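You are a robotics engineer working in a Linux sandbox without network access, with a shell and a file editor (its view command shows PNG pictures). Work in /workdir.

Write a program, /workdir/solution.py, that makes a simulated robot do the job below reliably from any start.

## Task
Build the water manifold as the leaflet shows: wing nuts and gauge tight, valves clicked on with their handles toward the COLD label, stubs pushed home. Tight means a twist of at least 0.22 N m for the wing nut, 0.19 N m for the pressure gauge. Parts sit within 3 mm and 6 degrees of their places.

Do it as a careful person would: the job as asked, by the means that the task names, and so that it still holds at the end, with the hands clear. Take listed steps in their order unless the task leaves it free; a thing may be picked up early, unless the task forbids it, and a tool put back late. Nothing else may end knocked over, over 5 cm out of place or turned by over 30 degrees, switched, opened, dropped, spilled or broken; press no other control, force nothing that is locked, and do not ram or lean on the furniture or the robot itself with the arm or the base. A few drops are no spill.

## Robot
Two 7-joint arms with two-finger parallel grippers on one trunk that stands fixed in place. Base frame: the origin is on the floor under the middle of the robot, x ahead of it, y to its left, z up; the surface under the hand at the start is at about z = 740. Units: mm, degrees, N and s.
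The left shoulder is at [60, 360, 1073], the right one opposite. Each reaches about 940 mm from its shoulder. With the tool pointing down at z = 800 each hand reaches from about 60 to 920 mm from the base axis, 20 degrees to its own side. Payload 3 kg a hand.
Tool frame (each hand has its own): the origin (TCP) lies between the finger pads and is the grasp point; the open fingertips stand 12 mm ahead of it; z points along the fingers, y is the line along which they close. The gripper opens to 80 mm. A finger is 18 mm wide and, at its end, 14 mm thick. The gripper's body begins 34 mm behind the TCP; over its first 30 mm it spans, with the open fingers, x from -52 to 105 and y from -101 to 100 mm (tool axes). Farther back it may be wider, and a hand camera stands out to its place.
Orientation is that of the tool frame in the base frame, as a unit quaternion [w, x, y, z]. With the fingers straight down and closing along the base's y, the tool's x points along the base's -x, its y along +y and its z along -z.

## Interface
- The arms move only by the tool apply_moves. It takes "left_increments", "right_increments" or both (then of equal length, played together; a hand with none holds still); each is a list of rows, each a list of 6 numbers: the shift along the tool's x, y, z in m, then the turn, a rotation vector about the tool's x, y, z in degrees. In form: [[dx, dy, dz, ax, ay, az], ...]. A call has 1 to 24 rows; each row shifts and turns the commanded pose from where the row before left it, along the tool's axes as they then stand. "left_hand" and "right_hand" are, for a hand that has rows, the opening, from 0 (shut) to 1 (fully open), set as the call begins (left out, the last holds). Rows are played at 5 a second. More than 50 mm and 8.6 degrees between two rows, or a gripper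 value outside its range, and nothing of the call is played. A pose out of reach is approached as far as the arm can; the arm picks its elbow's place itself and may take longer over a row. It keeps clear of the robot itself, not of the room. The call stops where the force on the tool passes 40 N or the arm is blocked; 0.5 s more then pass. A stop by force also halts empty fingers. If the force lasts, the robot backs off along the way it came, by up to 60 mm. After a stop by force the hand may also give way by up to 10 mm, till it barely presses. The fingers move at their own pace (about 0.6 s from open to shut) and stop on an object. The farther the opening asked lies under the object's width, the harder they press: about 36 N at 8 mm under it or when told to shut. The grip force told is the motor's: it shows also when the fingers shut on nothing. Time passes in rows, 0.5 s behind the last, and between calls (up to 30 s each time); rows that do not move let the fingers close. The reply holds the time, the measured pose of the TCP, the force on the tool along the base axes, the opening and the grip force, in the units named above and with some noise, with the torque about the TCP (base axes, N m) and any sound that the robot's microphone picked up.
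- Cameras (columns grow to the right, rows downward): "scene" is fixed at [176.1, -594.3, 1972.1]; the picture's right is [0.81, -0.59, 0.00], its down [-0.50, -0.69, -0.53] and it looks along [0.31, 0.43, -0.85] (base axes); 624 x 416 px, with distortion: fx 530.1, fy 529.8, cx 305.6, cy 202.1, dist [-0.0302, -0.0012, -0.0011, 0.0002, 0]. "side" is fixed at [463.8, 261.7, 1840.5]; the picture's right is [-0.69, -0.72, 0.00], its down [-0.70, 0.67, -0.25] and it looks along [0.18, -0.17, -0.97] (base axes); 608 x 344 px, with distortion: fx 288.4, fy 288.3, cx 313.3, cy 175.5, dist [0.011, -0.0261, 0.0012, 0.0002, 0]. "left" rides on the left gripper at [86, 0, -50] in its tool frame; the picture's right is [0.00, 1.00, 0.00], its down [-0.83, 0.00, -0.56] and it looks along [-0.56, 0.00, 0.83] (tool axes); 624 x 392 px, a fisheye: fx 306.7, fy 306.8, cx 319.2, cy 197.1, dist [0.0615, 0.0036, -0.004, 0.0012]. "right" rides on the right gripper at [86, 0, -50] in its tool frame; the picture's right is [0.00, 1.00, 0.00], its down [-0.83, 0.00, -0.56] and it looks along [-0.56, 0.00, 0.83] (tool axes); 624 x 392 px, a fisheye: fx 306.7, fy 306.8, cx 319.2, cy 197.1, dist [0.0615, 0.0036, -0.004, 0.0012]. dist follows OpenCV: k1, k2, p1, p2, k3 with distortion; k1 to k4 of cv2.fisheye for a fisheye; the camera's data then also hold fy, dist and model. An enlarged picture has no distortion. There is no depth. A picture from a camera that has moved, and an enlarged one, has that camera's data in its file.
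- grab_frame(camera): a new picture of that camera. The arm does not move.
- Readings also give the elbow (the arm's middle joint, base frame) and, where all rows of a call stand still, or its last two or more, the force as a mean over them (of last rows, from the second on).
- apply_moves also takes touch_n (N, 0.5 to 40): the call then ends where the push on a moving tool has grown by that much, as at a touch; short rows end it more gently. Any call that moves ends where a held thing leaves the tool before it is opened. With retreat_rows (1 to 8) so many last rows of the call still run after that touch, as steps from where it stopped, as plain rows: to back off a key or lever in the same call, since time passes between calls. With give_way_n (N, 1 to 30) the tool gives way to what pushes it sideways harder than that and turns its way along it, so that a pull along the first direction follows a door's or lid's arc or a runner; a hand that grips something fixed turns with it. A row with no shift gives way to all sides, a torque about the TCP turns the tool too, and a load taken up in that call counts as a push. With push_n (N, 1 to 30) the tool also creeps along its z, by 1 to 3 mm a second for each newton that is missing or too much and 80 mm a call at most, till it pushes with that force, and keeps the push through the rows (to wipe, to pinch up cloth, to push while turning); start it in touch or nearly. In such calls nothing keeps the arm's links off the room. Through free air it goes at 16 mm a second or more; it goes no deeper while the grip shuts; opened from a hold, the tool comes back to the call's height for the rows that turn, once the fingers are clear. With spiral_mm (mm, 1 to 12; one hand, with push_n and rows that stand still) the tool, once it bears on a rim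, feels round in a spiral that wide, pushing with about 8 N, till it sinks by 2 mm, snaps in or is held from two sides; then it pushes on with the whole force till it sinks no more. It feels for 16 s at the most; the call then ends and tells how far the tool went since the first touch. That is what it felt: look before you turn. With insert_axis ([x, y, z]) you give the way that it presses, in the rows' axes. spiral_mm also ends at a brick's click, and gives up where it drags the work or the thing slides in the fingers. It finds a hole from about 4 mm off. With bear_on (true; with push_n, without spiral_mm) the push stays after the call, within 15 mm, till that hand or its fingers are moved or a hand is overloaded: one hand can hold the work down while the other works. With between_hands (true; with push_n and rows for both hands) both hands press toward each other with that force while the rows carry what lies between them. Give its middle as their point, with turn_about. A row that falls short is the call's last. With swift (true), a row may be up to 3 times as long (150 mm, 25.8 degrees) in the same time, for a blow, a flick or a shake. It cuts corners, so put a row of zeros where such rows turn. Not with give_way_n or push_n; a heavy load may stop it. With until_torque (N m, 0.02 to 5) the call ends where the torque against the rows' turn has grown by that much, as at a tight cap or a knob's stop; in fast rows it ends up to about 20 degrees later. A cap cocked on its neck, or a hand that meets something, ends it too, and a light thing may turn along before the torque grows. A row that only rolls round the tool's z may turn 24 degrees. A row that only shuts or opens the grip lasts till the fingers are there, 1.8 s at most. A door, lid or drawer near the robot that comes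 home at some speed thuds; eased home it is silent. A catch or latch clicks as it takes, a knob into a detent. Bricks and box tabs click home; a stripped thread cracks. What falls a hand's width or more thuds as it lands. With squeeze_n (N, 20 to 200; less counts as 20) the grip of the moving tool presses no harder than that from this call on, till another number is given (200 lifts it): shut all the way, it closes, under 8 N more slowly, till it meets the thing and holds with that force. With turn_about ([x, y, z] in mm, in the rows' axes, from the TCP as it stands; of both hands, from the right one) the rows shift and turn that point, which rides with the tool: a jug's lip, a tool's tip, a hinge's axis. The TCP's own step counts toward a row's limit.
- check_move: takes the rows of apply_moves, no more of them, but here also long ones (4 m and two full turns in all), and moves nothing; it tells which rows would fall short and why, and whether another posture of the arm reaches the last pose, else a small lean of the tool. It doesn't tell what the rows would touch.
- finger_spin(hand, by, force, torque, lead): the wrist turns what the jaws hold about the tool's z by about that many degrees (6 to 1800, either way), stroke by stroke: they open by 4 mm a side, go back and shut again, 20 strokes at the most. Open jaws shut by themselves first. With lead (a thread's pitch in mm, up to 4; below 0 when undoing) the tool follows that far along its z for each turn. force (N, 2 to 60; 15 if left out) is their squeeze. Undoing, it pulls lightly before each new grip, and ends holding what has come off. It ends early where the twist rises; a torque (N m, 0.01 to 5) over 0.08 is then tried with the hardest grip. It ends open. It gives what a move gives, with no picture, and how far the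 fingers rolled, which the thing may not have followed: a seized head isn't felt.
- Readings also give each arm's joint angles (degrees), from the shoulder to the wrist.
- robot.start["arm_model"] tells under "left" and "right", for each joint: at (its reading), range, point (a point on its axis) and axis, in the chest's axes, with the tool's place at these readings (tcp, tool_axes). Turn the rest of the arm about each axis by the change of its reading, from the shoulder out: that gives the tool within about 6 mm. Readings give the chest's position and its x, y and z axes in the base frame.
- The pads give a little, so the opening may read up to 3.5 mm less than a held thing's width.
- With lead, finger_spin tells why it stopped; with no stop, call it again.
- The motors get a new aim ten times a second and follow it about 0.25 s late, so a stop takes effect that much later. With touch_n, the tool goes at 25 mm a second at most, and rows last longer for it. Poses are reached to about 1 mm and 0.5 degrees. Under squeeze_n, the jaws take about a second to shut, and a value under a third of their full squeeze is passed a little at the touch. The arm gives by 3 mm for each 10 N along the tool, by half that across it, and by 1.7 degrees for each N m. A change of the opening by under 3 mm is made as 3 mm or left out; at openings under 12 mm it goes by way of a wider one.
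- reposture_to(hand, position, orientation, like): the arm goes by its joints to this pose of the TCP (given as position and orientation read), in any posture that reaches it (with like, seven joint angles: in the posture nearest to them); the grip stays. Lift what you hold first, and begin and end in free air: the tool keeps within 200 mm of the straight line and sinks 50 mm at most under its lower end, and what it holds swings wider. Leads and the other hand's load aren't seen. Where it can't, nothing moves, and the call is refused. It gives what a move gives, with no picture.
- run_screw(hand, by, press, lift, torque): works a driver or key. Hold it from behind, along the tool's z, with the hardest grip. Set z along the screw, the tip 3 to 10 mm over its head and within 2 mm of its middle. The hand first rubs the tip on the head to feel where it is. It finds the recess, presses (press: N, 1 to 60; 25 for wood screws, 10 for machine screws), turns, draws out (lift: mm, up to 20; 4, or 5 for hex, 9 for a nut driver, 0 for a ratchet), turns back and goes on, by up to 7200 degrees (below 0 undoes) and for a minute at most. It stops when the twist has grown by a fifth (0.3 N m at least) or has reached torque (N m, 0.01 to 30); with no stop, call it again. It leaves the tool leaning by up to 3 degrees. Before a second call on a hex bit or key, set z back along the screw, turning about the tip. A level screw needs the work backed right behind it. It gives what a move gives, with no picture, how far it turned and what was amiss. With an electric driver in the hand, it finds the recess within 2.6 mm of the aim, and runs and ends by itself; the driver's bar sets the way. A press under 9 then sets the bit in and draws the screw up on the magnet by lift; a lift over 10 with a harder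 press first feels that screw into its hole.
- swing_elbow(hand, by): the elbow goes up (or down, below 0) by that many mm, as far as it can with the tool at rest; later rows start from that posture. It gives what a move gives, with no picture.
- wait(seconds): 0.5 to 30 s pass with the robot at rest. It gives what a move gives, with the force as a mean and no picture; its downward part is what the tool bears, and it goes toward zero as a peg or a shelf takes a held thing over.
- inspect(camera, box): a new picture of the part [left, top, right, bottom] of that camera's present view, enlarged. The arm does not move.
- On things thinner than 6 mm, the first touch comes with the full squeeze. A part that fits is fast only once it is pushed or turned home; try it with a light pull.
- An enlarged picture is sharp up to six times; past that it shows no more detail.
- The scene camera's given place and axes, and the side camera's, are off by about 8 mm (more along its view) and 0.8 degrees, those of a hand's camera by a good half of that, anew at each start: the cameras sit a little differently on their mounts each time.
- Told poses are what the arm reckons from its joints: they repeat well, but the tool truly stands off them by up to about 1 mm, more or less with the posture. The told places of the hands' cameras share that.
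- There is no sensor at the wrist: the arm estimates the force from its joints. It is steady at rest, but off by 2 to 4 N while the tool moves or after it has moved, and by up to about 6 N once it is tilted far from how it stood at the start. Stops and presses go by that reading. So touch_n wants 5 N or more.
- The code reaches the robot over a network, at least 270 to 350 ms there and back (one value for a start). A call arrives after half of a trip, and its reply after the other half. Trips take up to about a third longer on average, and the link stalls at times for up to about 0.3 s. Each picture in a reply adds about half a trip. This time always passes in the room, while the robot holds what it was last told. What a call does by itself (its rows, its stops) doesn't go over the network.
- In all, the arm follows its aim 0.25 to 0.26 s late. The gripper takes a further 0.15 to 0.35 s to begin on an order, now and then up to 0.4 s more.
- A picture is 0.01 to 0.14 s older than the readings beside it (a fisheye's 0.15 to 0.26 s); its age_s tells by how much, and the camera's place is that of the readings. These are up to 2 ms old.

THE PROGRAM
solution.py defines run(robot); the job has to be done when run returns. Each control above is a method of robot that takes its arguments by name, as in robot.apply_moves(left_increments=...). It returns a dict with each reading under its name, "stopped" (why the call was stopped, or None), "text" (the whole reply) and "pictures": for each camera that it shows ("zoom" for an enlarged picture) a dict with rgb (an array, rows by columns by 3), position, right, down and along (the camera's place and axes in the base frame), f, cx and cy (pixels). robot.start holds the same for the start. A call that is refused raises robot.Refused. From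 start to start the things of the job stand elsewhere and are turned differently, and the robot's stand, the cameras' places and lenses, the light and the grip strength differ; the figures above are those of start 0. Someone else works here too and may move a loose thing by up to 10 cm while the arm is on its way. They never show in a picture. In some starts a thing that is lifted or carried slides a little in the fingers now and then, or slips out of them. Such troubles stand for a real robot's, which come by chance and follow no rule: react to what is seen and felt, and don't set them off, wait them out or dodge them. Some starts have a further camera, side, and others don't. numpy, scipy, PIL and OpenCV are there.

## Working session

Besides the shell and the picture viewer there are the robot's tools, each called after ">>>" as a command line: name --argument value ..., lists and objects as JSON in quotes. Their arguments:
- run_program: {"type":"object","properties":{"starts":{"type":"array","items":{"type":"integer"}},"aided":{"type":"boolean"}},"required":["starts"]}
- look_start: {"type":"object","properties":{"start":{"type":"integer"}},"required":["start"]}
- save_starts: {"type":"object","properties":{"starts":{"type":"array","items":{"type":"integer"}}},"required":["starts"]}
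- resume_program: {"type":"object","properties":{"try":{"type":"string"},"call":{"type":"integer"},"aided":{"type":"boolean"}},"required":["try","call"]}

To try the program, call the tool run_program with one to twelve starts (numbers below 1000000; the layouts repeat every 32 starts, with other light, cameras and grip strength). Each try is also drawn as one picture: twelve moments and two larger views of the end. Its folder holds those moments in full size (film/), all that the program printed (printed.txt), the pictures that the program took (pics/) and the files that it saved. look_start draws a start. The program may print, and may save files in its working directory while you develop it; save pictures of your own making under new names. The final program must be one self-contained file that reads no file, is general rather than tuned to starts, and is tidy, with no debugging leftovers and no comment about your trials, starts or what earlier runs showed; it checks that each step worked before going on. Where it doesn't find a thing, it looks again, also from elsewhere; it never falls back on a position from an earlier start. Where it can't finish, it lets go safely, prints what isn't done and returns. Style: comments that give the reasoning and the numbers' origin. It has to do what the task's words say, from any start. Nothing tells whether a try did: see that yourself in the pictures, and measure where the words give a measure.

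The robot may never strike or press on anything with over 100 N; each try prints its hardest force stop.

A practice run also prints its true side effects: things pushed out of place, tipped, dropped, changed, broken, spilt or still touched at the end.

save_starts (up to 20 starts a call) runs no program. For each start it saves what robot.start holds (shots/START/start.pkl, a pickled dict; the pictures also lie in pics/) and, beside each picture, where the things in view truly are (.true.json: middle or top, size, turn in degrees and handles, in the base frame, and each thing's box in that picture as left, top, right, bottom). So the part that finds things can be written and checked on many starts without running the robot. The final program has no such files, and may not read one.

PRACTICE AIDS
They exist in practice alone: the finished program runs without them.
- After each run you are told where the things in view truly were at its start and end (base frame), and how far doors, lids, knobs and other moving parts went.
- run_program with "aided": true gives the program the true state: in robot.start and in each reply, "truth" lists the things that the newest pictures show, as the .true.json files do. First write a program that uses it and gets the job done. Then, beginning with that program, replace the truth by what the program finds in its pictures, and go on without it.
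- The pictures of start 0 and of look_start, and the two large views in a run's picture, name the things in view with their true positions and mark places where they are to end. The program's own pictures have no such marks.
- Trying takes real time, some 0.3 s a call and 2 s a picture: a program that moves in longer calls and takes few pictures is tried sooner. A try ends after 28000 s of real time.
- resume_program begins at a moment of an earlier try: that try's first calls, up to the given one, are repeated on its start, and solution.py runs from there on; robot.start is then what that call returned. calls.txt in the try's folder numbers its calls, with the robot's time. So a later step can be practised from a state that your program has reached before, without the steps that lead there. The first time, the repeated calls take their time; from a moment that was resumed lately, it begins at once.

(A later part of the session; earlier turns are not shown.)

>>> run_program --starts '[213,182,183,184,185,186,187,188,190,191]'

```text
start 213: the program ran to its end; ended at 1784 s after 772 calls; force stops 0; side effects: none; picture: runs/039_start213/film.png
truly, at the start (base frame, mm): manifold backboard middle [541.0, -72.0, 775.0], turned 4.0 degrees; cold manifold middle [791.0, -70.0, 761.0], turned -82.0 degrees; pipe stub middle [796.0, -340.0, 793.0], turned -94.0 degrees; pipe stub middle [790.0, -432.0, 793.0], turned -94.0 degrees; pipe stub middle [787.0, -478.0, 793.0], turned -94.0 degrees; hot manifold middle [889.0, -37.0, 761.0], turned -85.0 degrees; pipe stub middle [793.0, -386.0, 793.0], turned -94.0 degrees; pipe stub middle [784.0, -524.0, 793.0], turned -94.0 degrees; clamp strap middle [619.0, -251.0, 748.0], turned 22.0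 degrees; clamp strap middle [457.0, -301.0, 748.0], turned 143.0 degrees; shutoff valve middle [622.0, 180.0, 756.0], turned 127.0 degrees; shutoff valve middle [798.0, 264.0, 751.0], turned -24.0 degrees; shutoff valve middle [743.0, 355.0, 757.0], turned 49.0 degrees; shutoff valve middle [690.0, 265.0, 761.0], turned -161.0 degrees; shutoff valve middle [548.0, 56.0, 751.0], turned -31.0 degrees; wing nut middle [904.0, -259.0, 749.0], turned -125.0 degrees
truly, at the end (base frame, mm): manifold backboard middle [541.0, -72.0, 775.0], turned 3.0 degrees; cold manifold middle [555.0, -113.0, 785.0], turned 3.0 degrees; pipe stub middle [468.0, -119.0, 873.0], turned -71.0 degrees; pipe stub middle [518.0, -115.0, 873.0], turned -63.0 degrees; pipe stub middle [568.0, -112.0, 873.0], turned -53.0 degrees; hot manifold middle [550.0, -30.0, 785.0], turned 3.0 degrees; pipe stub middle [487.0, -33.0, 873.0], turned -60.0 degrees; pipe stub middle [587.0, -27.0, 873.0], turned -49.0 degrees; clamp strap middle [419.0, -79.0, 789.0], turned 4.0 degrees; clamp strap middle [663.0, -65.0, 789.0], turned -176.0 degrees; shutoff valve middle [469.0, -124.0, 820.0], turned 4.0 degrees; shutoff valve middle [519.0, -121.0, 820.0], turned 4.0 degrees; shutoff valve middle [569.0, -118.0, 820.0], turned 4.0 degrees; shutoff valve middle [488.0, -39.0, 820.0], turned 4.0 degrees; shutoff valve middle [588.0, -33.0, 820.0], turned 3.0 degrees; wing nut middle [663.0, -65.0, 808.0], turned -180.0 degrees
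at call 68 t 197 Setback: the hot manifold is not seen in the fingers
at call 118 t 325 Setback: the fingers did not get the strap
at call 510 t 1192 Setback: the right hand was stopped on its way
at call 595 t 1401 Setback: the left hand was stopped on its way
at call 674 t 1569 Setback: the right hand was stopped on its way
end t 1784 calls 772 setbacks 5 done 17/17

start 182: the program ran to its end; ended at 1420 s after 609 calls; force stops 0; side effects: none; picture: runs/039_start182/film.png
truly, at the start (base frame, mm): manifold backboard middle [600.0, 100.0, 775.0], turned -90.0 degrees; cold manifold middle [744.0, 159.0, 761.0], turned -91.0 degrees; pipe stub middle [716.0, -145.0, 793.0], turned -94.0 degrees; pipe stub middle [709.0, -237.0, 793.0], turned -94.0 degrees; pipe stub middle [705.0, -283.0, 793.0], turned -94.0 degrees; hot manifold middle [823.0, 8.0, 761.0], turned 98.0 degrees; pipe stub middle [712.0, -191.0, 793.0], turned -94.0 degrees; pipe stub middle [702.0, -328.0, 793.0], turned -94.0 degrees; clamp strap middle [368.0, 37.0, 748.0], turned 130.0 degrees; clamp strap middle [590.0, -197.0, 748.0], turned 173.0 degrees; shutoff valve middle [559.0, 561.0, 751.0], turned -118.0 degrees; shutoff valve middle [548.0, 447.0, 761.0], turned 142.0 degrees; shutoff valve middle [749.0, 399.0, 751.0], turned -103.0 degrees; shutoff valve middle [671.0, 485.0, 751.0], turned 9.0 degrees; shutoff valve middle [562.0, 322.0, 761.0], turned -131.0 degrees; wing nut middle [453.0, -185.0, 749.0], turned 143.0 degrees
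truly, at the end (base frame, mm): manifold backboard middle [601.0, 98.0, 775.0], turned -90.0 degrees; cold manifold middle [559.0, 86.0, 785.0], turned -90.0 degrees; pipe stub middle [560.0, 173.0, 873.0], turned -59.0 degrees; pipe stub middle [560.0, 123.0, 873.0], turned -67.0 degrees; pipe stub middle [559.0, 73.0, 873.0], turned -57.0 degrees; hot manifold middle [643.0, 86.0, 785.0], turned -90.0 degrees; pipe stub middle [643.0, 147.0, 873.0], turned -62.0 degrees; pipe stub middle [643.0, 48.0, 873.0], turned -61.0 degrees; clamp strap middle [601.0, 220.0, 789.0], turned 90.0 degrees; clamp strap middle [602.0, -24.0, 789.0], turned -90.0 degrees; shutoff valve middle [554.0, 73.0, 820.0], turned -87.0 degrees; shutoff valve middle [554.0, 173.0, 820.0], turned -89.0 degrees; shutoff valve middle [554.0, 123.0, 820.0], turned -89.0 degrees; shutoff valve middle [638.0, 48.0, 820.0], turned -90.0 degrees; shutoff valve middle [638.0, 148.0, 820.0], turned -90.0 degrees; wing nut middle [601.0, 220.0, 808.0], turned 82.0 degrees
at call 167 t 383 Setback: the wing nut is not where it was
end t 1420 calls 609 setbacks 1 done 17/17

start 183: the program ran to its end; ended at 1646 s after 683 calls; force stops 1, the hardest at 40 N; side effects: none; picture: runs/039_start183/film.png
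truly, at the start (base frame, mm): manifold backboard middle [514.0, -123.0, 775.0], turned -152.0 degrees; cold manifold middle [779.0, -132.0, 761.0], turned -86.0 degrees; pipe stub middle [733.0, -384.0, 793.0], turned -96.0 degrees; pipe stub middle [723.0, -475.0, 793.0], turned -96.0 degrees; pipe stub middle [718.0, -521.0, 793.0], turned -96.0 degrees; hot manifold middle [878.0, 38.0, 761.0], turned 83.0 degrees; pipe stub middle [728.0, -429.0, 793.0], turned -96.0 degrees; pipe stub middle [713.0, -567.0, 793.0], turned -96.0 degrees; clamp strap middle [509.0, -330.0, 748.0], turned -112.0 degrees; clamp strap middle [586.0, -519.0, 748.0], turned -106.0 degrees; shutoff valve middle [749.0, 111.0, 751.0], turned 94.0 degrees; shutoff valve middle [500.0, 94.0, 751.0], turned 24.0 degrees; shutoff valve middle [703.0, 324.0, 751.0], turned 165.0 degrees; shutoff valve middle [517.0, 319.0, 751.0], turned -99.0 degrees; shutoff valve middle [639.0, 374.0, 760.0], turned -1.0 degrees; wing nut middle [826.0, -418.0, 749.0], turned 30.0 degrees
truly, at the end (base frame, mm): manifold backboard middle [514.0, -124.0, 775.0], turned -152.0 degrees; cold manifold middle [484.0, -93.0, 785.0], turned -152.0 degrees; pipe stub middle [560.0, -52.0, 873.0], turned -55.0 degrees; pipe stub middle [517.0, -76.0, 873.0], turned -60.0 degrees; pipe stub middle [472.0, -99.0, 873.0], turned -54.0 degrees; hot manifold middle [524.0, -166.0, 785.0], turned -152.0 degrees; pipe stub middle [579.0, -137.0, 873.0], turned -69.0 degrees; pipe stub middle [491.0, -185.0, 873.0], turned -50.0 degrees; clamp strap middle [622.0, -65.0, 789.0], turned -152.0 degrees; clamp strap middle [407.0, -182.0, 789.0], turned -152.0 degrees; shutoff valve middle [514.0, -70.0, 820.0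], turned -150.0 degrees; shutoff valve middle [558.0, -46.0, 820.0], turned -151.0 degrees; shutoff valve middle [470.0, -94.0, 820.0], turned -150.0 degrees; shutoff valve middle [576.0, -132.0, 820.0], turned -152.0 degrees; shutoff valve middle [488.0, -179.0, 820.0], turned -150.0 degrees; wing nut middle [407.0, -181.0, 808.0], turned -44.0 degrees
at call 29 t 91 Setback: the right hand was stopped on its way
at call 213 t 539 Setback: the right hand was stopped on its way
at call 249 t 619 Setback: the right hand was stopped on its way
end t 1646 calls 683 setbacks 3 done 17/17

start 184: the program ran to its end; ended at 1347 s after 576 calls; force stops 2, the hardest at 40 N; side effects: none; picture: runs/039_start184/film.png
truly, at the start (base frame, mm): manifold backboard middle [600.0, 50.0, 775.0], turned -90.0 degrees; cold manifold middle [726.0, 73.0, 761.0], turned -92.0 degrees; pipe stub middle [696.0, -176.0, 793.0], turned -92.0 degrees; pipe stub middle [693.0, -268.0, 793.0], turned -92.0 degrees; pipe stub middle [692.0, -314.0, 793.0], turned -92.0 degrees; hot manifold middle [824.0, 204.0, 761.0], turned -95.0 degrees; pipe stub middle [695.0, -222.0, 793.0], turned -92.0 degrees; pipe stub middle [691.0, -359.0, 793.0], turned -92.0 degrees; clamp strap middle [829.0, -98.0, 748.0], turned 95.0 degrees; clamp strap middle [433.0, -356.0, 748.0], turned 45.0 degrees; shutoff valve middle [500.0, 309.0, 763.0], turned -71.0 degrees; shutoff valve middle [450.0, 108.0, 751.0], turned 141.0 degrees; shutoff valve middle [440.0, 295.0, 751.0], turned 68.0 degrees; shutoff valve middle [700.0, 433.0, 751.0], turned -109.0 degrees; shutoff valve middle [543.0, 531.0, 756.0], turned 32.0 degrees; wing nut middle [841.0, -355.0, 749.0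], turned -28.0 degrees
truly, at the end (base frame, mm): manifold backboard middle [600.0, 48.0, 775.0], turned -90.0 degrees; cold manifold middle [559.0, 35.0, 785.0], turned -90.0 degrees; pipe stub middle [558.0, 122.0, 873.0], turned -59.0 degrees; pipe stub middle [558.0, 72.0, 873.0], turned -53.0 degrees; pipe stub middle [558.0, 22.0, 873.0], turned -67.0 degrees; hot manifold middle [643.0, 36.0, 785.0], turned -90.0 degrees; pipe stub middle [642.0, 98.0, 873.0], turned -59.0 degrees; pipe stub middle [643.0, -2.0, 873.0], turned -53.0 degrees; clamp strap middle [600.0, 170.0, 789.0], turned 90.0 degrees; clamp strap middle [601.0, -74.0, 789.0], turned 90.0 degrees; shutoff valve middle [553.0, 72.0, 820.0], turned -90.0 degrees; shutoff valve middle [553.0, 122.0, 820.0], turned -90.0 degrees; shutoff valve middle [553.0, 22.0, 820.0], turned -90.0 degrees; shutoff valve middle [637.0, -2.0, 820.0], turned -89.0 degrees; shutoff valve middle [637.0, 98.0, 820.0], turned -89.0 degrees; wing nut middle [600.0, 170.0, 808.0], turned 55.0 degrees
end t 1347 calls 576 setbacks 0 done 17/17

start 185: the program ran to its end; ended at 1451 s after 611 calls; force stops 0; side effects: none; picture: runs/039_start185/film.png
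truly, at the start (base frame, mm): manifold backboard middle [659.0, -1.0, 775.0], turned -88.0 degrees; cold manifold middle [785.0, 18.0, 761.0], turned -90.0 degrees; pipe stub middle [766.0, -230.0, 793.0], turned -98.0 degrees; pipe stub middle [754.0, -321.0, 793.0], turned -98.0 degrees; pipe stub middle [748.0, -367.0, 793.0], turned -98.0 degrees; hot manifold middle [866.0, 125.0, 761.0], turned 79.0 degrees; pipe stub middle [760.0, -276.0, 793.0], turned -98.0 degrees; pipe stub middle [742.0, -413.0, 793.0], turned -98.0 degrees; clamp strap middle [451.0, -402.0, 748.0], turned 129.0 degrees; clamp strap middle [875.0, -208.0, 748.0], turned 151.0 degrees; shutoff valve middle [527.0, 492.0, 751.0], turned 146.0 degrees; shutoff valve middle [700.0, 418.0, 752.0], turned 158.0 degrees; shutoff valve middle [703.0, 367.0, 752.0], turned -21.0 degrees; shutoff valve middle [533.0, 305.0, 763.0], turned 72.0 degrees; shutoff valve middle [523.0, 14.0, 751.0], turned -149.0 degrees; wing nut middle [463.0, -59.0, 749.0], turned -90.0 degrees
truly, at the end (base frame, mm): manifold backboard middle [659.0, -1.0, 775.0], turned -88.0 degrees; cold manifold middle [617.0, -15.0, 785.0], turned -88.0 degrees; pipe stub middle [613.0, 71.0, 873.0], turned -72.0 degrees; pipe stub middle [616.0, 21.0, 873.0], turned -74.0 degrees; pipe stub middle [618.0, -29.0, 873.0], turned -68.0 degrees; hot manifold middle [701.0, -12.0, 785.0], turned -88.0 degrees; pipe stub middle [698.0, 50.0, 873.0], turned -71.0 degrees; pipe stub middle [703.0, -50.0, 873.0], turned -74.0 degrees; clamp strap middle [654.0, 121.0, 789.0], turned -88.0 degrees; clamp strap middle [664.0, -123.0, 789.0], turned 93.0 degrees; shutoff valve middle [608.0, 71.0, 820.0], turned -88.0 degrees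; shutoff valve middle [612.0, -29.0, 820.0], turned -87.0 degrees; shutoff valve middle [610.0, 22.0, 820.0], turned -89.0 degrees; shutoff valve middle [697.0, -50.0, 820.0], turned -89.0 degrees; shutoff valve middle [693.0, 50.0, 820.0], turned -87.0 degrees; wing nut middle [654.0, 120.0, 808.0], turned -78.0 degrees
at call 279 t 643 Setback: the left hand was stopped on its way
end t 1450 calls 611 setbacks 1 done 17/17

start 186: the program ran to its end; ended at 1414 s after 594 calls; force stops 1, the hardest at 40 N; side effects: none; picture: runs/039_start186/film.png
truly, at the start (base frame, mm): manifold backboard middle [577.0, 42.0, 775.0], turned -173.0 degrees; cold manifold middle [801.0, 16.0, 761.0], turned -90.0 degrees; pipe stub middle [790.0, -271.0, 793.0], turned -103.0 degrees; pipe stub middle [770.0, -361.0, 793.0], turned -103.0 degrees; pipe stub middle [760.0, -406.0, 793.0], turned -103.0 degrees; hot manifold middle [875.0, -82.0, 761.0], turned -82.0 degrees; pipe stub middle [780.0, -316.0, 793.0], turned -103.0 degrees; pipe stub middle [750.0, -451.0, 793.0], turned -103.0 degrees; clamp strap middle [618.0, -215.0, 748.0], turned 16.0 degrees; clamp strap middle [513.0, -305.0, 748.0], turned 5.0 degrees; shutoff valve middle [741.0, 209.0, 751.0], turned 71.0 degrees; shutoff valve middle [501.0, 284.0, 751.0], turned 10.0 degrees; shutoff valve middle [522.0, 445.0, 751.0], turned 122.0 degrees; shutoff valve middle [687.0, 363.0, 753.0], turned 22.0 degrees; shutoff valve middle [624.0, 493.0, 751.0], turned 64.0 degrees; wing nut middle [746.0, -141.0, 749.0], turned -92.0 degrees
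truly, at the end (base frame, mm): manifold backboard middle [575.0, 42.0, 775.0], turned -173.0 degrees; cold manifold middle [558.0, 82.0, 785.0], turned -173.0 degrees; pipe stub middle [645.0, 92.0, 873.0], turned -67.0 degrees; pipe stub middle [595.0, 86.0, 873.0], turned -67.0 degrees; pipe stub middle [546.0, 80.0, 873.0], turned -53.0 degrees; hot manifold middle [569.0, -1.0, 785.0], turned -173.0 degrees; pipe stub middle [630.0, 5.0, 873.0], turned -72.0 degrees; pipe stub middle [531.0, -7.0, 873.0], turned -61.0 degrees; clamp strap middle [697.0, 56.0, 789.0], turned 7.0 degrees; clamp strap middle [455.0, 28.0, 789.0], turned 7.0 degrees; shutoff valve middle [545.0, 86.0, 820.0], turned -174.0 degrees; shutoff valve middle [644.0, 98.0, 820.0], turned -172.0 degrees; shutoff valve middle [594.0, 92.0, 820.0], turned -173.0 degrees; shutoff valve middle [530.0, 0.0, 820.0], turned -173.0 degrees; shutoff valve middle [630.0, 11.0, 820.0], turned -172.0 degrees; wing nut middle [697.0, 56.0, 808.0], turned -60.0 degrees
at call 32 t 100 Setback: the left hand was stopped on its way
end t 1414 calls 594 setbacks 1 done 17/17

start 187: the program ran to its end; ended at 1802 s after 756 calls; force stops 0; side effects: none; picture: runs/039_start187/film.png
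truly, at the start (base frame, mm): manifold backboard middle [534.0, -131.0, 775.0], turned -86.0 degrees; cold manifold middle [743.0, -41.0, 761.0], turned -92.0 degrees; pipe stub middle [697.0, -296.0, 793.0], turned -89.0 degrees; pipe stub middle [698.0, -388.0, 793.0], turned -89.0 degrees; pipe stub middle [699.0, -434.0, 793.0], turned -89.0 degrees; hot manifold middle [825.0, 21.0, 761.0], turned 79.0 degrees; pipe stub middle [698.0, -342.0, 793.0], turned -89.0 degrees; pipe stub middle [700.0, -480.0, 793.0], turned -89.0 degrees; clamp strap middle [587.0, -490.0, 748.0], turned 158.0 degrees; clamp strap middle [563.0, -359.0, 748.0], turned -82.0 degrees; shutoff valve middle [463.0, 435.0, 751.0], turned -32.0 degrees; shutoff valve middle [475.0, 127.0, 751.0], turned 164.0 degrees; shutoff valve middle [806.0, 234.0, 751.0], turned 58.0 degrees; shutoff valve middle [495.0, 286.0, 755.0], turned 141.0 degrees; shutoff valve middle [683.0, -73.0, 751.0], turned -63.0 degrees; wing nut middle [380.0, -247.0, 749.0], turned -72.0 degrees
truly, at the end (base frame, mm): manifold backboard middle [534.0, -131.0, 775.0], turned -86.0 degrees; cold manifold middle [493.0, -145.0, 785.0], turned -86.0 degrees; pipe stub middle [487.0, -58.0, 873.0], turned -61.0 degrees; pipe stub middle [491.0, -107.0, 873.0], turned -72.0 degrees; pipe stub middle [495.0, -159.0, 873.0], turned -58.0 degrees; hot manifold middle [577.0, -139.0, 785.0], turned -86.0 degrees; pipe stub middle [572.0, -78.0, 873.0], turned -44.0 degrees; pipe stub middle [580.0, -177.0, 873.0], turned -53.0 degrees; clamp strap middle [525.0, -9.0, 789.0], turned -86.0 degrees; clamp strap middle [543.0, -252.0, 789.0], turned -86.0 degrees; shutoff valve middle [481.0, -59.0, 820.0], turned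 -86.0 degrees; shutoff valve middle [485.0, -109.0, 820.0], turned -85.0 degrees; shutoff valve middle [489.0, -159.0, 820.0], turned -85.0 degrees; shutoff valve middle [567.0, -78.0, 820.0], turned -87.0 degrees; shutoff valve middle [574.0, -178.0, 820.0], turned -86.0 degrees; wing nut middle [525.0, -9.0, 808.0], turned -80.0 degrees
at call 33 t 98 Setback: the board is not where it was
at call 447 t 1060 Setback: the fingers met something at the red valve
at call 485 t 1144 Setback: the fingers met something at the red valve
at call 644 t 1559 Setback: the right hand was stopped on its way
end t 1802 calls 756 setbacks 4 done 17/17

start 188: the program ran to its end; ended at 1344 s after 559 calls; force stops 0; side effects: none; picture: runs/039_start188/film.png
truly, at the start (base frame, mm): manifold backboard middle [467.0, -25.0, 775.0], turned -26.0 degrees; cold manifold middle [733.0, -3.0, 761.0], turned -91.0 degrees; pipe stub middle [674.0, -236.0, 793.0], turned -77.0 degrees; pipe stub middle [695.0, -326.0, 793.0], turned -77.0 degrees; pipe stub middle [706.0, -370.0, 793.0], turned -77.0 degrees; hot manifold middle [827.0, -3.0, 761.0], turned -96.0 degrees; pipe stub middle [685.0, -281.0, 793.0], turned -77.0 degrees; pipe stub middle [716.0, -415.0, 793.0], turned -77.0 degrees; clamp strap middle [413.0, -253.0, 748.0], turned -163.0 degrees; clamp strap middle [829.0, -315.0, 748.0], turned -125.0 degrees; shutoff valve middle [681.0, 180.0, 751.0], turned -12.0 degrees; shutoff valve middle [452.0, 449.0, 751.0], turned -122.0 degrees; shutoff valve middle [539.0, 370.0, 756.0], turned 54.0 degrees; shutoff valve middle [732.0, 387.0, 751.0], turned 43.0 degrees; shutoff valve middle [591.0, 162.0, 751.0], turned -19.0 degrees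; wing nut middle [579.0, -437.0, 749.0], turned 20.0 degrees
truly, at the end (base frame, mm): manifold backboard middle [468.0, -22.0, 775.0], turned -26.0 degrees; cold manifold middle [461.0, -65.0, 785.0], turned -26.0 degrees; pipe stub middle [383.0, -28.0, 873.0], turned -38.0 degrees; pipe stub middle [429.0, -49.0, 873.0], turned -38.0 degrees; pipe stub middle [473.0, -71.0, 873.0], turned -41.0 degrees; hot manifold middle [498.0, 10.0, 785.0], turned -26.0 degrees; pipe stub middle [442.0, 37.0, 873.0], turned -33.0 degrees; pipe stub middle [532.0, -6.0, 873.0], turned -37.0 degrees; clamp strap middle [358.0, 32.0, 789.0], turned 154.0 degrees; clamp strap middle [579.0, -74.0, 789.0], turned -26.0 degrees; shutoff valve middle [381.0, -33.0, 820.0], turned -24.0 degrees; shutoff valve middle [471.0, -76.0, 820.0], turned -25.0 degrees; shutoff valve middle [426.0, -54.0, 820.0], turned -28.0 degrees; shutoff valve middle [530.0, -11.0, 820.0], turned -25.0 degrees; shutoff valve middle [439.0, 32.0, 820.0], turned -26.0 degrees; wing nut middle [358.0, 31.0, 808.0], turned -116.0 degrees
end t 1344 calls 559 setbacks 0 done 17/17

start 190: the program ran to its end; ended at 1345 s after 573 calls; force stops 0; side effects: none; picture: runs/039_start190/film.png
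truly, at the start (base frame, mm): manifold backboard middle [529.0, -127.0, 775.0], turned -1.0 degrees; cold manifold middle [756.0, -27.0, 761.0], turned -91.0 degrees; pipe stub middle [755.0, -288.0, 793.0], turned -90.0 degrees; pipe stub middle [755.0, -380.0, 793.0], turned -90.0 degrees; pipe stub middle [756.0, -426.0, 793.0], turned -90.0 degrees; hot manifold middle [869.0, -236.0, 761.0], turned -91.0 degrees; pipe stub middle [755.0, -334.0, 793.0], turned -90.0 degrees; pipe stub middle [756.0, -472.0, 793.0], turned -90.0 degrees; clamp strap middle [617.0, -315.0, 748.0], turned -122.0 degrees; clamp strap middle [601.0, -424.0, 748.0], turned 66.0 degrees; shutoff valve middle [592.0, 156.0, 761.0], turned -58.0 degrees; shutoff valve middle [496.0, 322.0, 751.0], turned 141.0 degrees; shutoff valve middle [645.0, 424.0, 751.0], turned -151.0 degrees; shutoff valve middle [695.0, 78.0, 751.0], turned -19.0 degrees; shutoff valve middle [498.0, 215.0, 751.0], turned -63.0 degrees; wing nut middle [547.0, -515.0, 749.0], turned -114.0 degrees
truly, at the end (base frame, mm): manifold backboard middle [530.0, -127.0, 775.0], turned -1.0 degrees; cold manifold middle [541.0, -169.0, 785.0], turned -1.0 degrees; pipe stub middle [454.0, -167.0, 873.0], turned -66.0 degrees; pipe stub middle [504.0, -168.0, 873.0], turned -79.0 degrees; pipe stub middle [555.0, -169.0, 873.0], turned -69.0 degrees; hot manifold middle [542.0, -85.0, 785.0], turned -1.0 degrees; pipe stub middle [480.0, -84.0, 873.0], turned -51.0 degrees; pipe stub middle [580.0, -86.0, 873.0], turned -46.0 degrees; clamp strap middle [409.0, -123.0, 789.0], turned -1.0 degrees; clamp strap middle [652.0, -129.0, 789.0], turned 179.0 degrees; shutoff valve middle [454.0, -173.0, 820.0],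 turned -1.0 degrees; shutoff valve middle [504.0, -174.0, 820.0], turned -1.0 degrees; shutoff valve middle [554.0, -175.0, 820.0], turned -1.0 degrees; shutoff valve middle [480.0, -89.0, 820.0], turned -2.0 degrees; shutoff valve middle [580.0, -92.0, 820.0], turned -1.0 degrees; wing nut middle [408.0, -124.0, 808.0], turned 168.0 degrees
end t 1344 calls 573 setbacks 0 done 17/17

start 191: the program ran to its end; ended at 1358 s after 580 calls; force stops 0; side effects: none; picture: runs/039_start191/film.png
truly, at the start (base frame, mm): manifold backboard middle [507.0, 34.0, 775.0], turned 161.0 degrees; cold manifold middle [733.0, 62.0, 761.0], turned 88.0 degrees; pipe stub middle [716.0, -162.0, 793.0], turned -90.0 degrees; pipe stub middle [716.0, -254.0, 793.0], turned -90.0 degrees; pipe stub middle [717.0, -300.0, 793.0], turned -90.0 degrees; hot manifold middle [817.0, 66.0, 761.0], turned 97.0 degrees; pipe stub middle [716.0, -208.0, 793.0], turned -90.0 degrees; pipe stub middle [717.0, -346.0, 793.0], turned -90.0 degrees; clamp strap middle [480.0, -141.0, 748.0], turned 85.0 degrees; clamp strap middle [824.0, -293.0, 748.0], turned 141.0 degrees; shutoff valve middle [565.0, 303.0, 761.0], turned -163.0 degrees; shutoff valve middle [613.0, 500.0, 751.0], turned 69.0 degrees; shutoff valve middle [464.0, 213.0, 751.0], turned -82.0 degrees; shutoff valve middle [503.0, 398.0, 756.0], turned -108.0 degrees; shutoff valve middle [628.0, 263.0, 757.0], turned -61.0 degrees; wing nut middle [523.0, -203.0, 749.0], turned -100.0 degrees
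truly, at the end (base frame, mm): manifold backboard middle [507.0, 34.0, 775.0], turned 161.0 degrees; cold manifold middle [509.0, 78.0, 785.0], turned 161.0 degrees; pipe stub middle [591.0, 49.0, 873.0], turned -66.0 degrees; pipe stub middle [544.0, 65.0, 873.0], turned -38.0 degrees; pipe stub middle [497.0, 81.0, 873.0], turned -45.0 degrees; hot manifold middle [482.0, -2.0, 785.0], turned 161.0 degrees; pipe stub middle [540.0, -22.0, 873.0], turned -63.0 degrees; pipe stub middle [446.0, 10.0, 873.0], turned -48.0 degrees; clamp strap middle [623.0, -5.0, 789.0], turned 162.0 degrees; clamp strap middle [392.0, 73.0, 789.0], turned 161.0 degrees; shutoff valve middle [498.0, 87.0, 820.0], turned 160.0 degrees; shutoff valve middle [593.0, 55.0, 820.0], turned 162.0 degrees; shutoff valve middle [545.0, 71.0, 820.0], turned 161.0 degrees; shutoff valve middle [448.0, 16.0, 820.0], turned 161.0 degrees; shutoff valve middle [542.0, -17.0, 820.0], turned 161.0 degrees; wing nut middle [622.0, -5.0, 808.0], turned -87.0 degrees
end t 1358 calls 580 setbacks 0 done 17/17
```

```bash
cd /workdir; cat tools/chk.py | head -30
```

```text
exec(open('/workdir/tools/data.py').read())
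KINDS={k.name:k for k in [BOARD,LEAFLET,RACK,STRAP,NUT,GAUGE,PEG_BOARD,STAND,*MANIFOLD.values(),*VALVE.values(),*STUB.values()]}
TN={'board':'manifold backboard','strap':'clamp strap','blue valve':'shutoff valve','red valve':'shutoff valve','blue stub':'pipe stub','red stub':'pipe stub'}
def load(n):
    f,m,sl=pickle.load(open(f'/tmp/found{n}.pkl','rb'));out=[]
    for name,T,info in f: t=Thing(KINDS[name],T);t.info=info;out.append(t)
    return out,m,sl
def views(n):
    V=survey(n);_,m,sl=load(n);V[0].arm.mount,V[-1].arm.mount=m
    for v,s in zip(V,sl): v.slack=s
    return V
if __name__=='__main__':
  for n in range(32):
    th,_,_=load(n);tr=truth(n);msg=[]
    for t in th:
        c=[x for x in tr if x['name']==TN.get(t.kind.name,t.kind.name)];q=t.info[1] if t.info else 1
        tilt=angle(t.T[:3,2],UP);s=''
        if c:
            x=min(c,key=lambda x:norm(x['centre']-t.middle));d=norm(x['centre']-t.middle)
            dy=(heading(t.T[:3,0])-x['yaw']+180)%360-180
            if t.kind in(STRAP,NUT): dy=(dy+90)%180-90
            if t.kind.round or t.kind in VALVE.values(): dy=0
            if (d>3 and not(t.kind is NUT and d>40)) or (d<40 and (abs(tilt-x['tilt'])>7 or abs(dy)>12)): s=' d%.0f tilt%.0f/%d dy%.0f'%(d,tilt,x['tilt'],dy)
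        if s or q<(.25 if t.kind is LEAFLET else .1 if t.kind is RACK else .36): msg.append('%s q%.2f%s'%(t.kind.name,q,s))
    print(n,len(th),'; '.join(msg))
```

View /workdir/runs/039_start187/film.png

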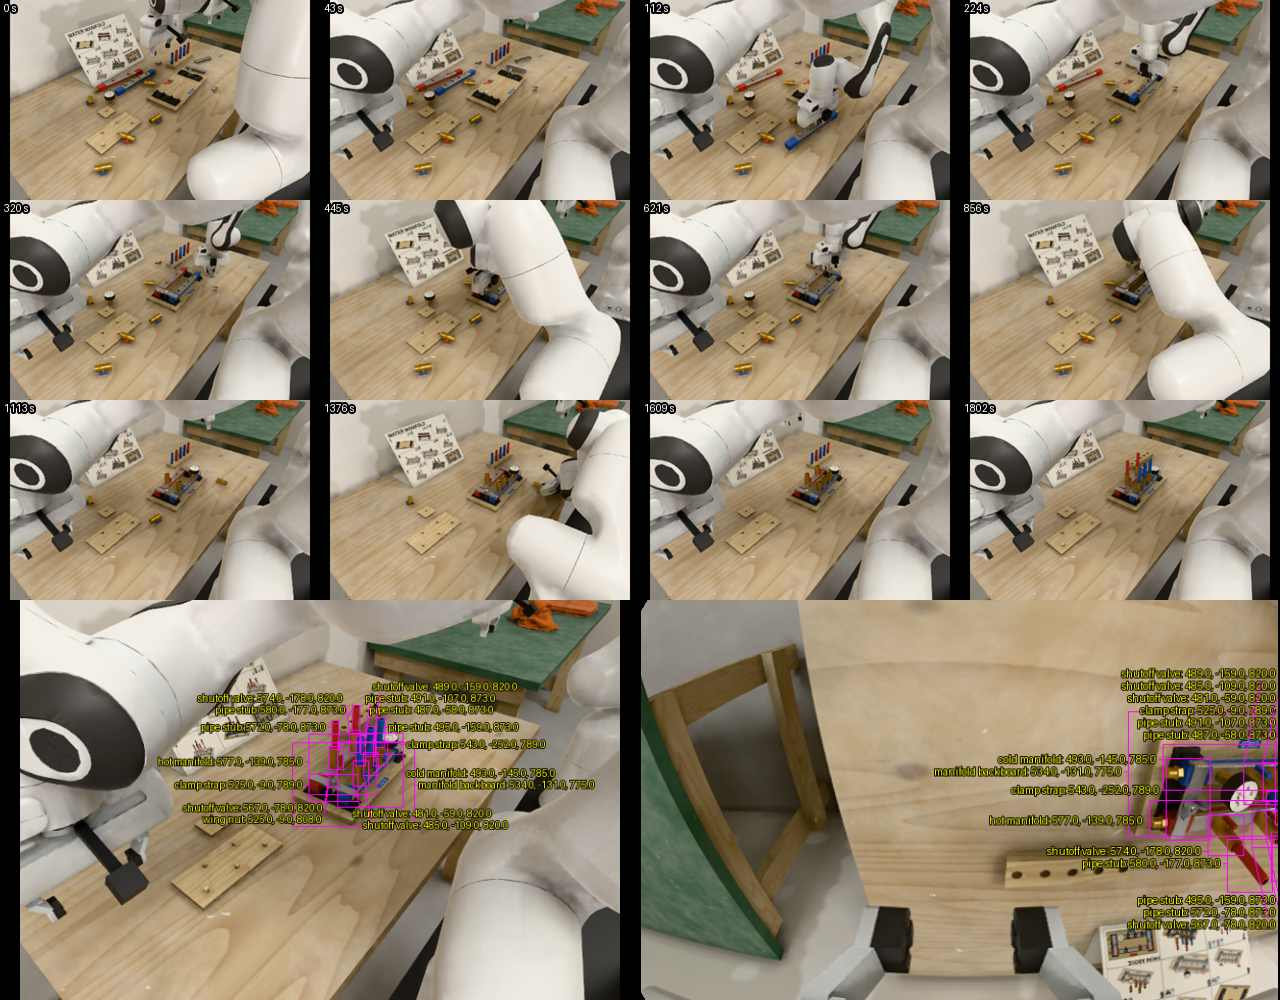

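```bash
cd /workdir; for r in runs/039_*; do echo "== $r"; grep -n "SETBACK" -B3 $r/log.txt | grep -E "^[0-9]+.(#|!!)" | sed -E 's/(right|left) joints allow a turn about the tool.s z of: \[[^]]*\]//' | cut -c1-260; done
```

```text
== runs/039_start182
351-#167 cpu 0.0 pic right [227, 196, 409, 378]
353:!! SETBACK the wing nut is not where it was
== runs/039_start183
63-#28 cpu 0.0 t 89.5 r n1 d0 a0 {'hand': 0.0} p [776.3 -96.2 783.3] F [1.8 1.7 1.7] Mz 0.13 o 12.2 q [11, 60, 13, 72, -17, 46, -155] 
65-#29 cpu 0.0 t 91.1 r n13 d341 a66  p [765.7 -95.4 857.8] F [ 0.7 -0.7 -0.5] Mz 0.09 o 0.0 q [12, 50, 13, 78, -15, 50, -153]  stopped in row 4 (right hand): the held thing left the tool; the commanded pose is now the measured one
66:!! SETBACK the right hand was stopped on its way
483-#212 cpu 0.0 t 535.6 r n1 d0 a0 {'hand': 0.0} p [ 829.1 -424.7  754.5] F [1.4 2.4 0.6] Mz 0.24 o 42.9 q [-10, 66, 9, 63, -16, 50, -116] 
485-#213 cpu 0.0 t 538.6 r n11 d329 a30  p [ 772.2 -213.8  827.8] F [ 2.7  0.1 -0.6] Mz 0.02 o 0.0 q [7, 50, 7, 80, -13, 52, -72]  stopped in row 10 (right hand): the held thing left the tool; the commanded pose is now the measured one
486:!! SETBACK the right hand was stopped on its way
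553-#248 cpu 0.0 t 616.0 r n1 d0 a0 {'hand': 0.0} p [ 783.4 -266.7  755.3] F [0.9 1.  0.9] Mz 0.01 o 42.6 q [14, 60, -7, 73, -2, 51, -64] 
555-#249 cpu 0.0 t 618.9 r n10 d240 a47  p [ 622.7 -283.1  831.4] F [1.2 0.5 1.5] Mz -0.01 o 0.0 q [41, 31, -26, 122, -46, 39, -52]  stopped in row 9 (right hand): the held thing left the tool; the commanded pose is now the measured one
556:!! SETBACK the right hand was stopped on its way
== runs/039_start184
== runs/039_start185
567-#278 cpu 0.0 t 641.2 l n1 d0 a0 {'hand': 0.0} p [831.5 347.3 784.3] F [ 0.7 -1.2  1. ] Mz 0.01 o 49.0 q [3, 58, -3, 73, 10, 40, -31] 
569-#279 cpu 0.0 t 642.8 l n17 d556 a32  p [821.3 329.4 857.7] F [-1.  -0.4  0.1] Mz 0.10 o 0.0 q [4, 48, -3, 80, 9, 44, -30]  stopped in row 4 (left hand): the held thing left the tool; the commanded pose is now the measured one
570:!! SETBACK the left hand was stopped on its way
== runs/039_start186
66-#31 cpu 0.0 t 97.2 l n1 d0 a0 {'hand': 0.0} p [799.4 104.5 783.8] F [0.1 0.5 2.1] Mz -0.03 o 12.2 q [21, 60, -2, 70, -3, 40, 22] 
68-#32 cpu 0.0 t 99.5 l n15 d240 a84  p [732.5  97.9 880.9] F [1.2 1.  0.9] Mz -0.16 o 0.0 q [13, 40, 9, 92, -6, 41, -12]  stopped in row 8 (left hand): the held thing left the tool; the commanded pose is now the measured one
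69:!! SETBACK the left hand was stopped on its way
== runs/039_start187
87:!! SETBACK the board is not where it was
943-#447 cpu 0.7 t 1059.7 l n7 d73 a0 {'touch_n': 8, 'hand': 0.42} p [ 355.2 -325.6  792.1] F [-2.2  1.4  0.2] Mz -0.02 o 34.0 q [70, 57, 7, 80, -76, 57, -54] left hand out of reach, approached as far as the arm can: row 4 (row 4: the arm would meet the other 
944:!! SETBACK the fingers met something at the red valve
1020-#485 cpu 0.7 t 1144.3 l n7 d78 a0 {'touch_n': 8, 'hand': 0.42} p [ 354.7 -326.5  793.9] F [-0.4  1.9  0.5] Mz 0.08 o 34.6 q [55, 61, 29, 79, -92, 69, -54] left hand out of reach, approached as far as the arm can: row 4 (row 4: the arm would meet the other
1021:!! SETBACK the fingers met something at the red valve
1439-#643 cpu 0.0 t 1557.7 r n1 d0 a0 {'hand': 0.0} p [ 697.6 -340.8  830.5] F [ 3.2 -1.9  0.9] Mz -0.01 o 15.1 q [5, 34, -4, 107, 4, 38, -40] 
1441-#644 cpu 0.0 t 1559.2 r n13 d401 a25  p [ 698.2 -341.1  936.5] F [ 2.7 -0.4  0.7] Mz -0.08 o 0.0 q [6, 24, -4, 106, 2, 50, -39]  stopped in row 4 (right hand): the held thing left the tool; the commanded pose is now the measured one
1442:!! SETBACK the right hand was stopped on its way
== runs/039_start188
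== runs/039_start190
== runs/039_start191
== runs/039_start213
143:!! SETBACK the hot manifold is not seen in the fingers
256-#117 cpu 0.2 t 323.9 r n7 d73 a0 {'touch_n': 8, 'hand': 0.42} p [ 456.9 -300.5  755.1] F [ 0.4 -0.4 -0.9] Mz 0.08 o 34.5 q [21, 22, -11, 148, -9, 18, -33] 
257-#118 cpu 0.0 t 325.3 r n1 d0 a0 {'hand': 0.0} p [ 456.9 -300.5  755.1] F [ 0.4 -0.6 -1.1] Mz 0.08 o 0.0 q [21, 22, -11, 148, -9, 18, -33] 
258:!! SETBACK the fingers did not get the strap
1053-#509 cpu 0.0 t 1189.2 r n1 d0 a0 {'hand': 0.0} p [553.8  81.1 762.9] F [ 0.6 -1.4 -0.6] Mz 0.01 o 22.0 q [40, 54, 5, 80, -12, 63, -14] 
1055-#510 cpu 0.0 t 1191.9 r n9 d173 a36  p [521.1 173.7 837.6] F [ 0.   0.2 -1. ] Mz -0.05 o 0.0 q [46, 52, 10, 73, -23, 70, -37]  stopped in row 9 (right hand): the held thing left the tool; the commanded pose is now the measured one
1056:!! SETBACK the right hand was stopped on its way
1277-#594 cpu 0.0 t 1399.8 l n1 d0 a0 {'hand': 0.0} p [555.  166.5 793.7] F [ 1.  -0.9  0.5] Mz -0.01 o 23.1 q [6, 29, 14, 124, -2, 36, -143] 
1279-#595 cpu 0.0 t 1401.1 l n13 d380 a59  p [555.3 166.2 868.3] F [ 1.  -2.  -1.2] Mz -0.08 o 0.0 q [4, 20, 16, 125, 1, 45, -144]  stopped in row 3 (left hand): the held thing left the tool; the commanded pose is now the measured one
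1280:!! SETBACK the left hand was stopped on its way
1472-#673 cpu 0.0 t 1566.1 r n1 d0 a0 {'hand': 0.0} p [ 790.4 -432.5  830.7] F [ 0.8 -0.8 -1.5] Mz 0.01 o 15.1 q [-9, 52, 6, 75, -10, 57, -48] 
1474-#674 cpu 0.0 t 1569.2 r n17 d529 a15  p [ 640.1 -258.5  944.7] F [ 0.3 -0.8 -1.7] Mz 0.03 o 0.0 q [-1, 18, 13, 114, -10, 52, -37]  heard: thud stopped in row 11 (right hand): the held thing left the tool; the commanded pose is now the measured one
1475:!! SETBACK the right hand was stopped on its way
```

```bash
cd /workdir && ls runs/033_*; cat runs/033_start116/printed.txt | cut -c1-250 | head -40; tail -60 runs/033_start116/log.txt | sed -E 's/(right|left) joints allow a turn about the tool.s z of: \[[^]]*\]//' | cut -c1-220 | grep -v "fit " | tail -40
```

```text
runs/033_start102:
calls.txt
film
film.png
log.txt
pics
printed.txt
rec.pkl
solution.py
start.pkl

runs/033_start114:
calls.txt
film
film.png
log.txt
pics
printed.txt
rec.pkl
solution.py
start.pkl

runs/033_start116:
calls.txt
film
film.png
log.txt
pics
printed.txt
rec.pkl
solution.py
start.pkl

runs/033_start98:
calls.txt
film
film.png
log.txt
pics
printed.txt
rec.pkl
solution.py
start.pkl
at call 74 t 201 Setback: the right hand was stopped on its way
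at call 306 t 727 Setback: the gauge is not where it was
at call 461 t 1106 Setback: the red valve met something on its way down
pull turned [1.7, -0.5, 0.0, -0.3, 0.9, 1.6]
pull plain [0.3, 0.3, -0.2, 0.0, 0.9, 1.1]
pull plain [0.5, 0.0, 0.5, 0.5, 1.9, 3.1]
hard press 930.7
pull plain [1.1, 0.3, 0.5, -0.4, 0.4, 0.6]
at call 723 t 1763 Setback: no way to bring the cold stub 3
at call 749 t 1810 Setback: no way to bring the cold stub 3
at call 775 t 1861 Setback: no way to bring the cold stub 3
at call 800 t 1914 ABORT no way to bring the cold stub 3
end t 1914 calls 800 setbacks 7 done 16/17
#786 cpu 0.0 pic left [125, 3, 513, 391]
#787 cpu 0.1 t 1889.7 l n14 d394 a92 {'hand': 1.0} p [ 806.   461.1 1080.6] F [-1.2  0.   1.6] Mz 0.00 o 79.6 q [-13, 28, 6, 82, -5, 54, -175] 
#788 cpu 0.0 pic left [125, 3, 513, 391]
#789 cpu 0.1 t 1896.0 l n24 d400 a171  p [ 419.6  559.8 1050.3] F [-1.3 -1.   1. ] Mz -0.01 o 79.6 q [-25, -22, -4, 145, -2, 57, -28] 
#790 cpu 0.0 t 1897.4 reposture_tol n1 d0 a0 {'position': [420.0, 560.0, 1050.0], 'orientation': [0.0, 0.0, 1.0, 0.0], 'like': [-10, -23, -18, 145, -8, 58, -23]} p [ 419.7  560.  1050.1] F [-1.  -1.5  0.7] Mz -0.02 o 79.
#791 cpu 0.0 t 1899.2 r n5 d131 a30 {'hand': 1.0} p [ 516.1 -480.1 1086.8] F [0.7 0.3 2.3] Mz 0.14 o 80.0 q [-10, 5, -3, 108, -6, 97, -12] 
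#792 cpu 0.0 pic right [125, 3, 513, 391]
#793 cpu 0.1 t 1902.8 r n11 d271 a75 {'hand': 1.0} p [ 600.6 -222.9 1066.8] F [ 1.3 -0.9  1.9] Mz 0.15 o 80.0 q [4, 3, 8, 115, 8, 64, 78] 
#794 cpu 0.0 pic right [125, 3, 513, 391]
#795 cpu 0.1 t 1906.2 r n10 d114 a70 {'hand': 1.0} p [ 700.2 -169.7 1078.7] F [-0.3 -1.3  0.5] Mz 0.03 o 80.0 q [6, 32, 14, 70, -4, 91, 19] 
#796 cpu 0.0 pic right [125, 3, 513, 391]
#797 cpu 0.1 t 1909.7 r n11 d198 a80 {'hand': 1.0} p [ 505.5 -207.5 1078.7] F [ 0.9 -0.5 -0.1] Mz 0.10 o 80.0 q [2, -10, 20, 127, -9, 70, -55] 
#798 cpu 0.0 pic right [125, 3, 513, 391]
#799 cpu 0.1 t 1914.0 r n14 d393 a91 {'hand': 1.0} p [ 805.9 -461.4 1079.7] F [ 1.1 -2.   0.4] Mz 0.21 o 80.0 q [-16, 29, 11, 82, -8, 54, -174] 
#800 cpu 0.0 pic right [125, 3, 513, 391]
    hot manifold [530.2   4.4 785. ] tilt 0
    cold manifold [483.  -65.1 785.4] tilt 0
    board [496.6 -23.6 775.7] tilt 0
    leaflet [1015.7   -0.6  895.2] tilt 0
    gauge stand [670.3 227.4 750.1] tilt 0
    peg board [506.9 296.2 750.5] tilt 0
    blue stub [411.2 -15.8 875.1] tilt 0
    blue stub [ 815.5 -324.2  794.5] tilt 179
    red stub [561.8 -16.6 874.2] tilt 0
    red stub [479.1  39.6 874.3] tilt 0
    blue stub [452.6 -43.9 876.1] tilt 0
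    strap [395.7  44.9 789.2] tilt 0
    strap [597.6 -92.1 789.4] tilt 0
    red valve [475.8  34.8 820.3] tilt 0
    blue valve [408.  -20.7 821.6] tilt 0
    blue valve [490.6 -76.8 821.4] tilt 0
    blue valve [449.2 -48.7 820.9] tilt 0
    wing nut [597.7 -92.1 808.6] tilt 0
    wing nut [395.8  45.  809.3] tilt 0
    gauge [ 538.5 -102.6  818.9] tilt 0
    red valve [558.5 -21.3 820.3] tilt 0
    rack [ 802.5 -280.6  756.5] tilt 0
    missing [] mounts [array([ 2.5, -5.1,  1.2,  0.3, -0.1, -0. ]), array([-0.5, -2.4, -0. ,  0.1,  0.1, -0.5])]
== advance @800 t 1914 
!! SETBACK no way to bring the cold stub 3
```

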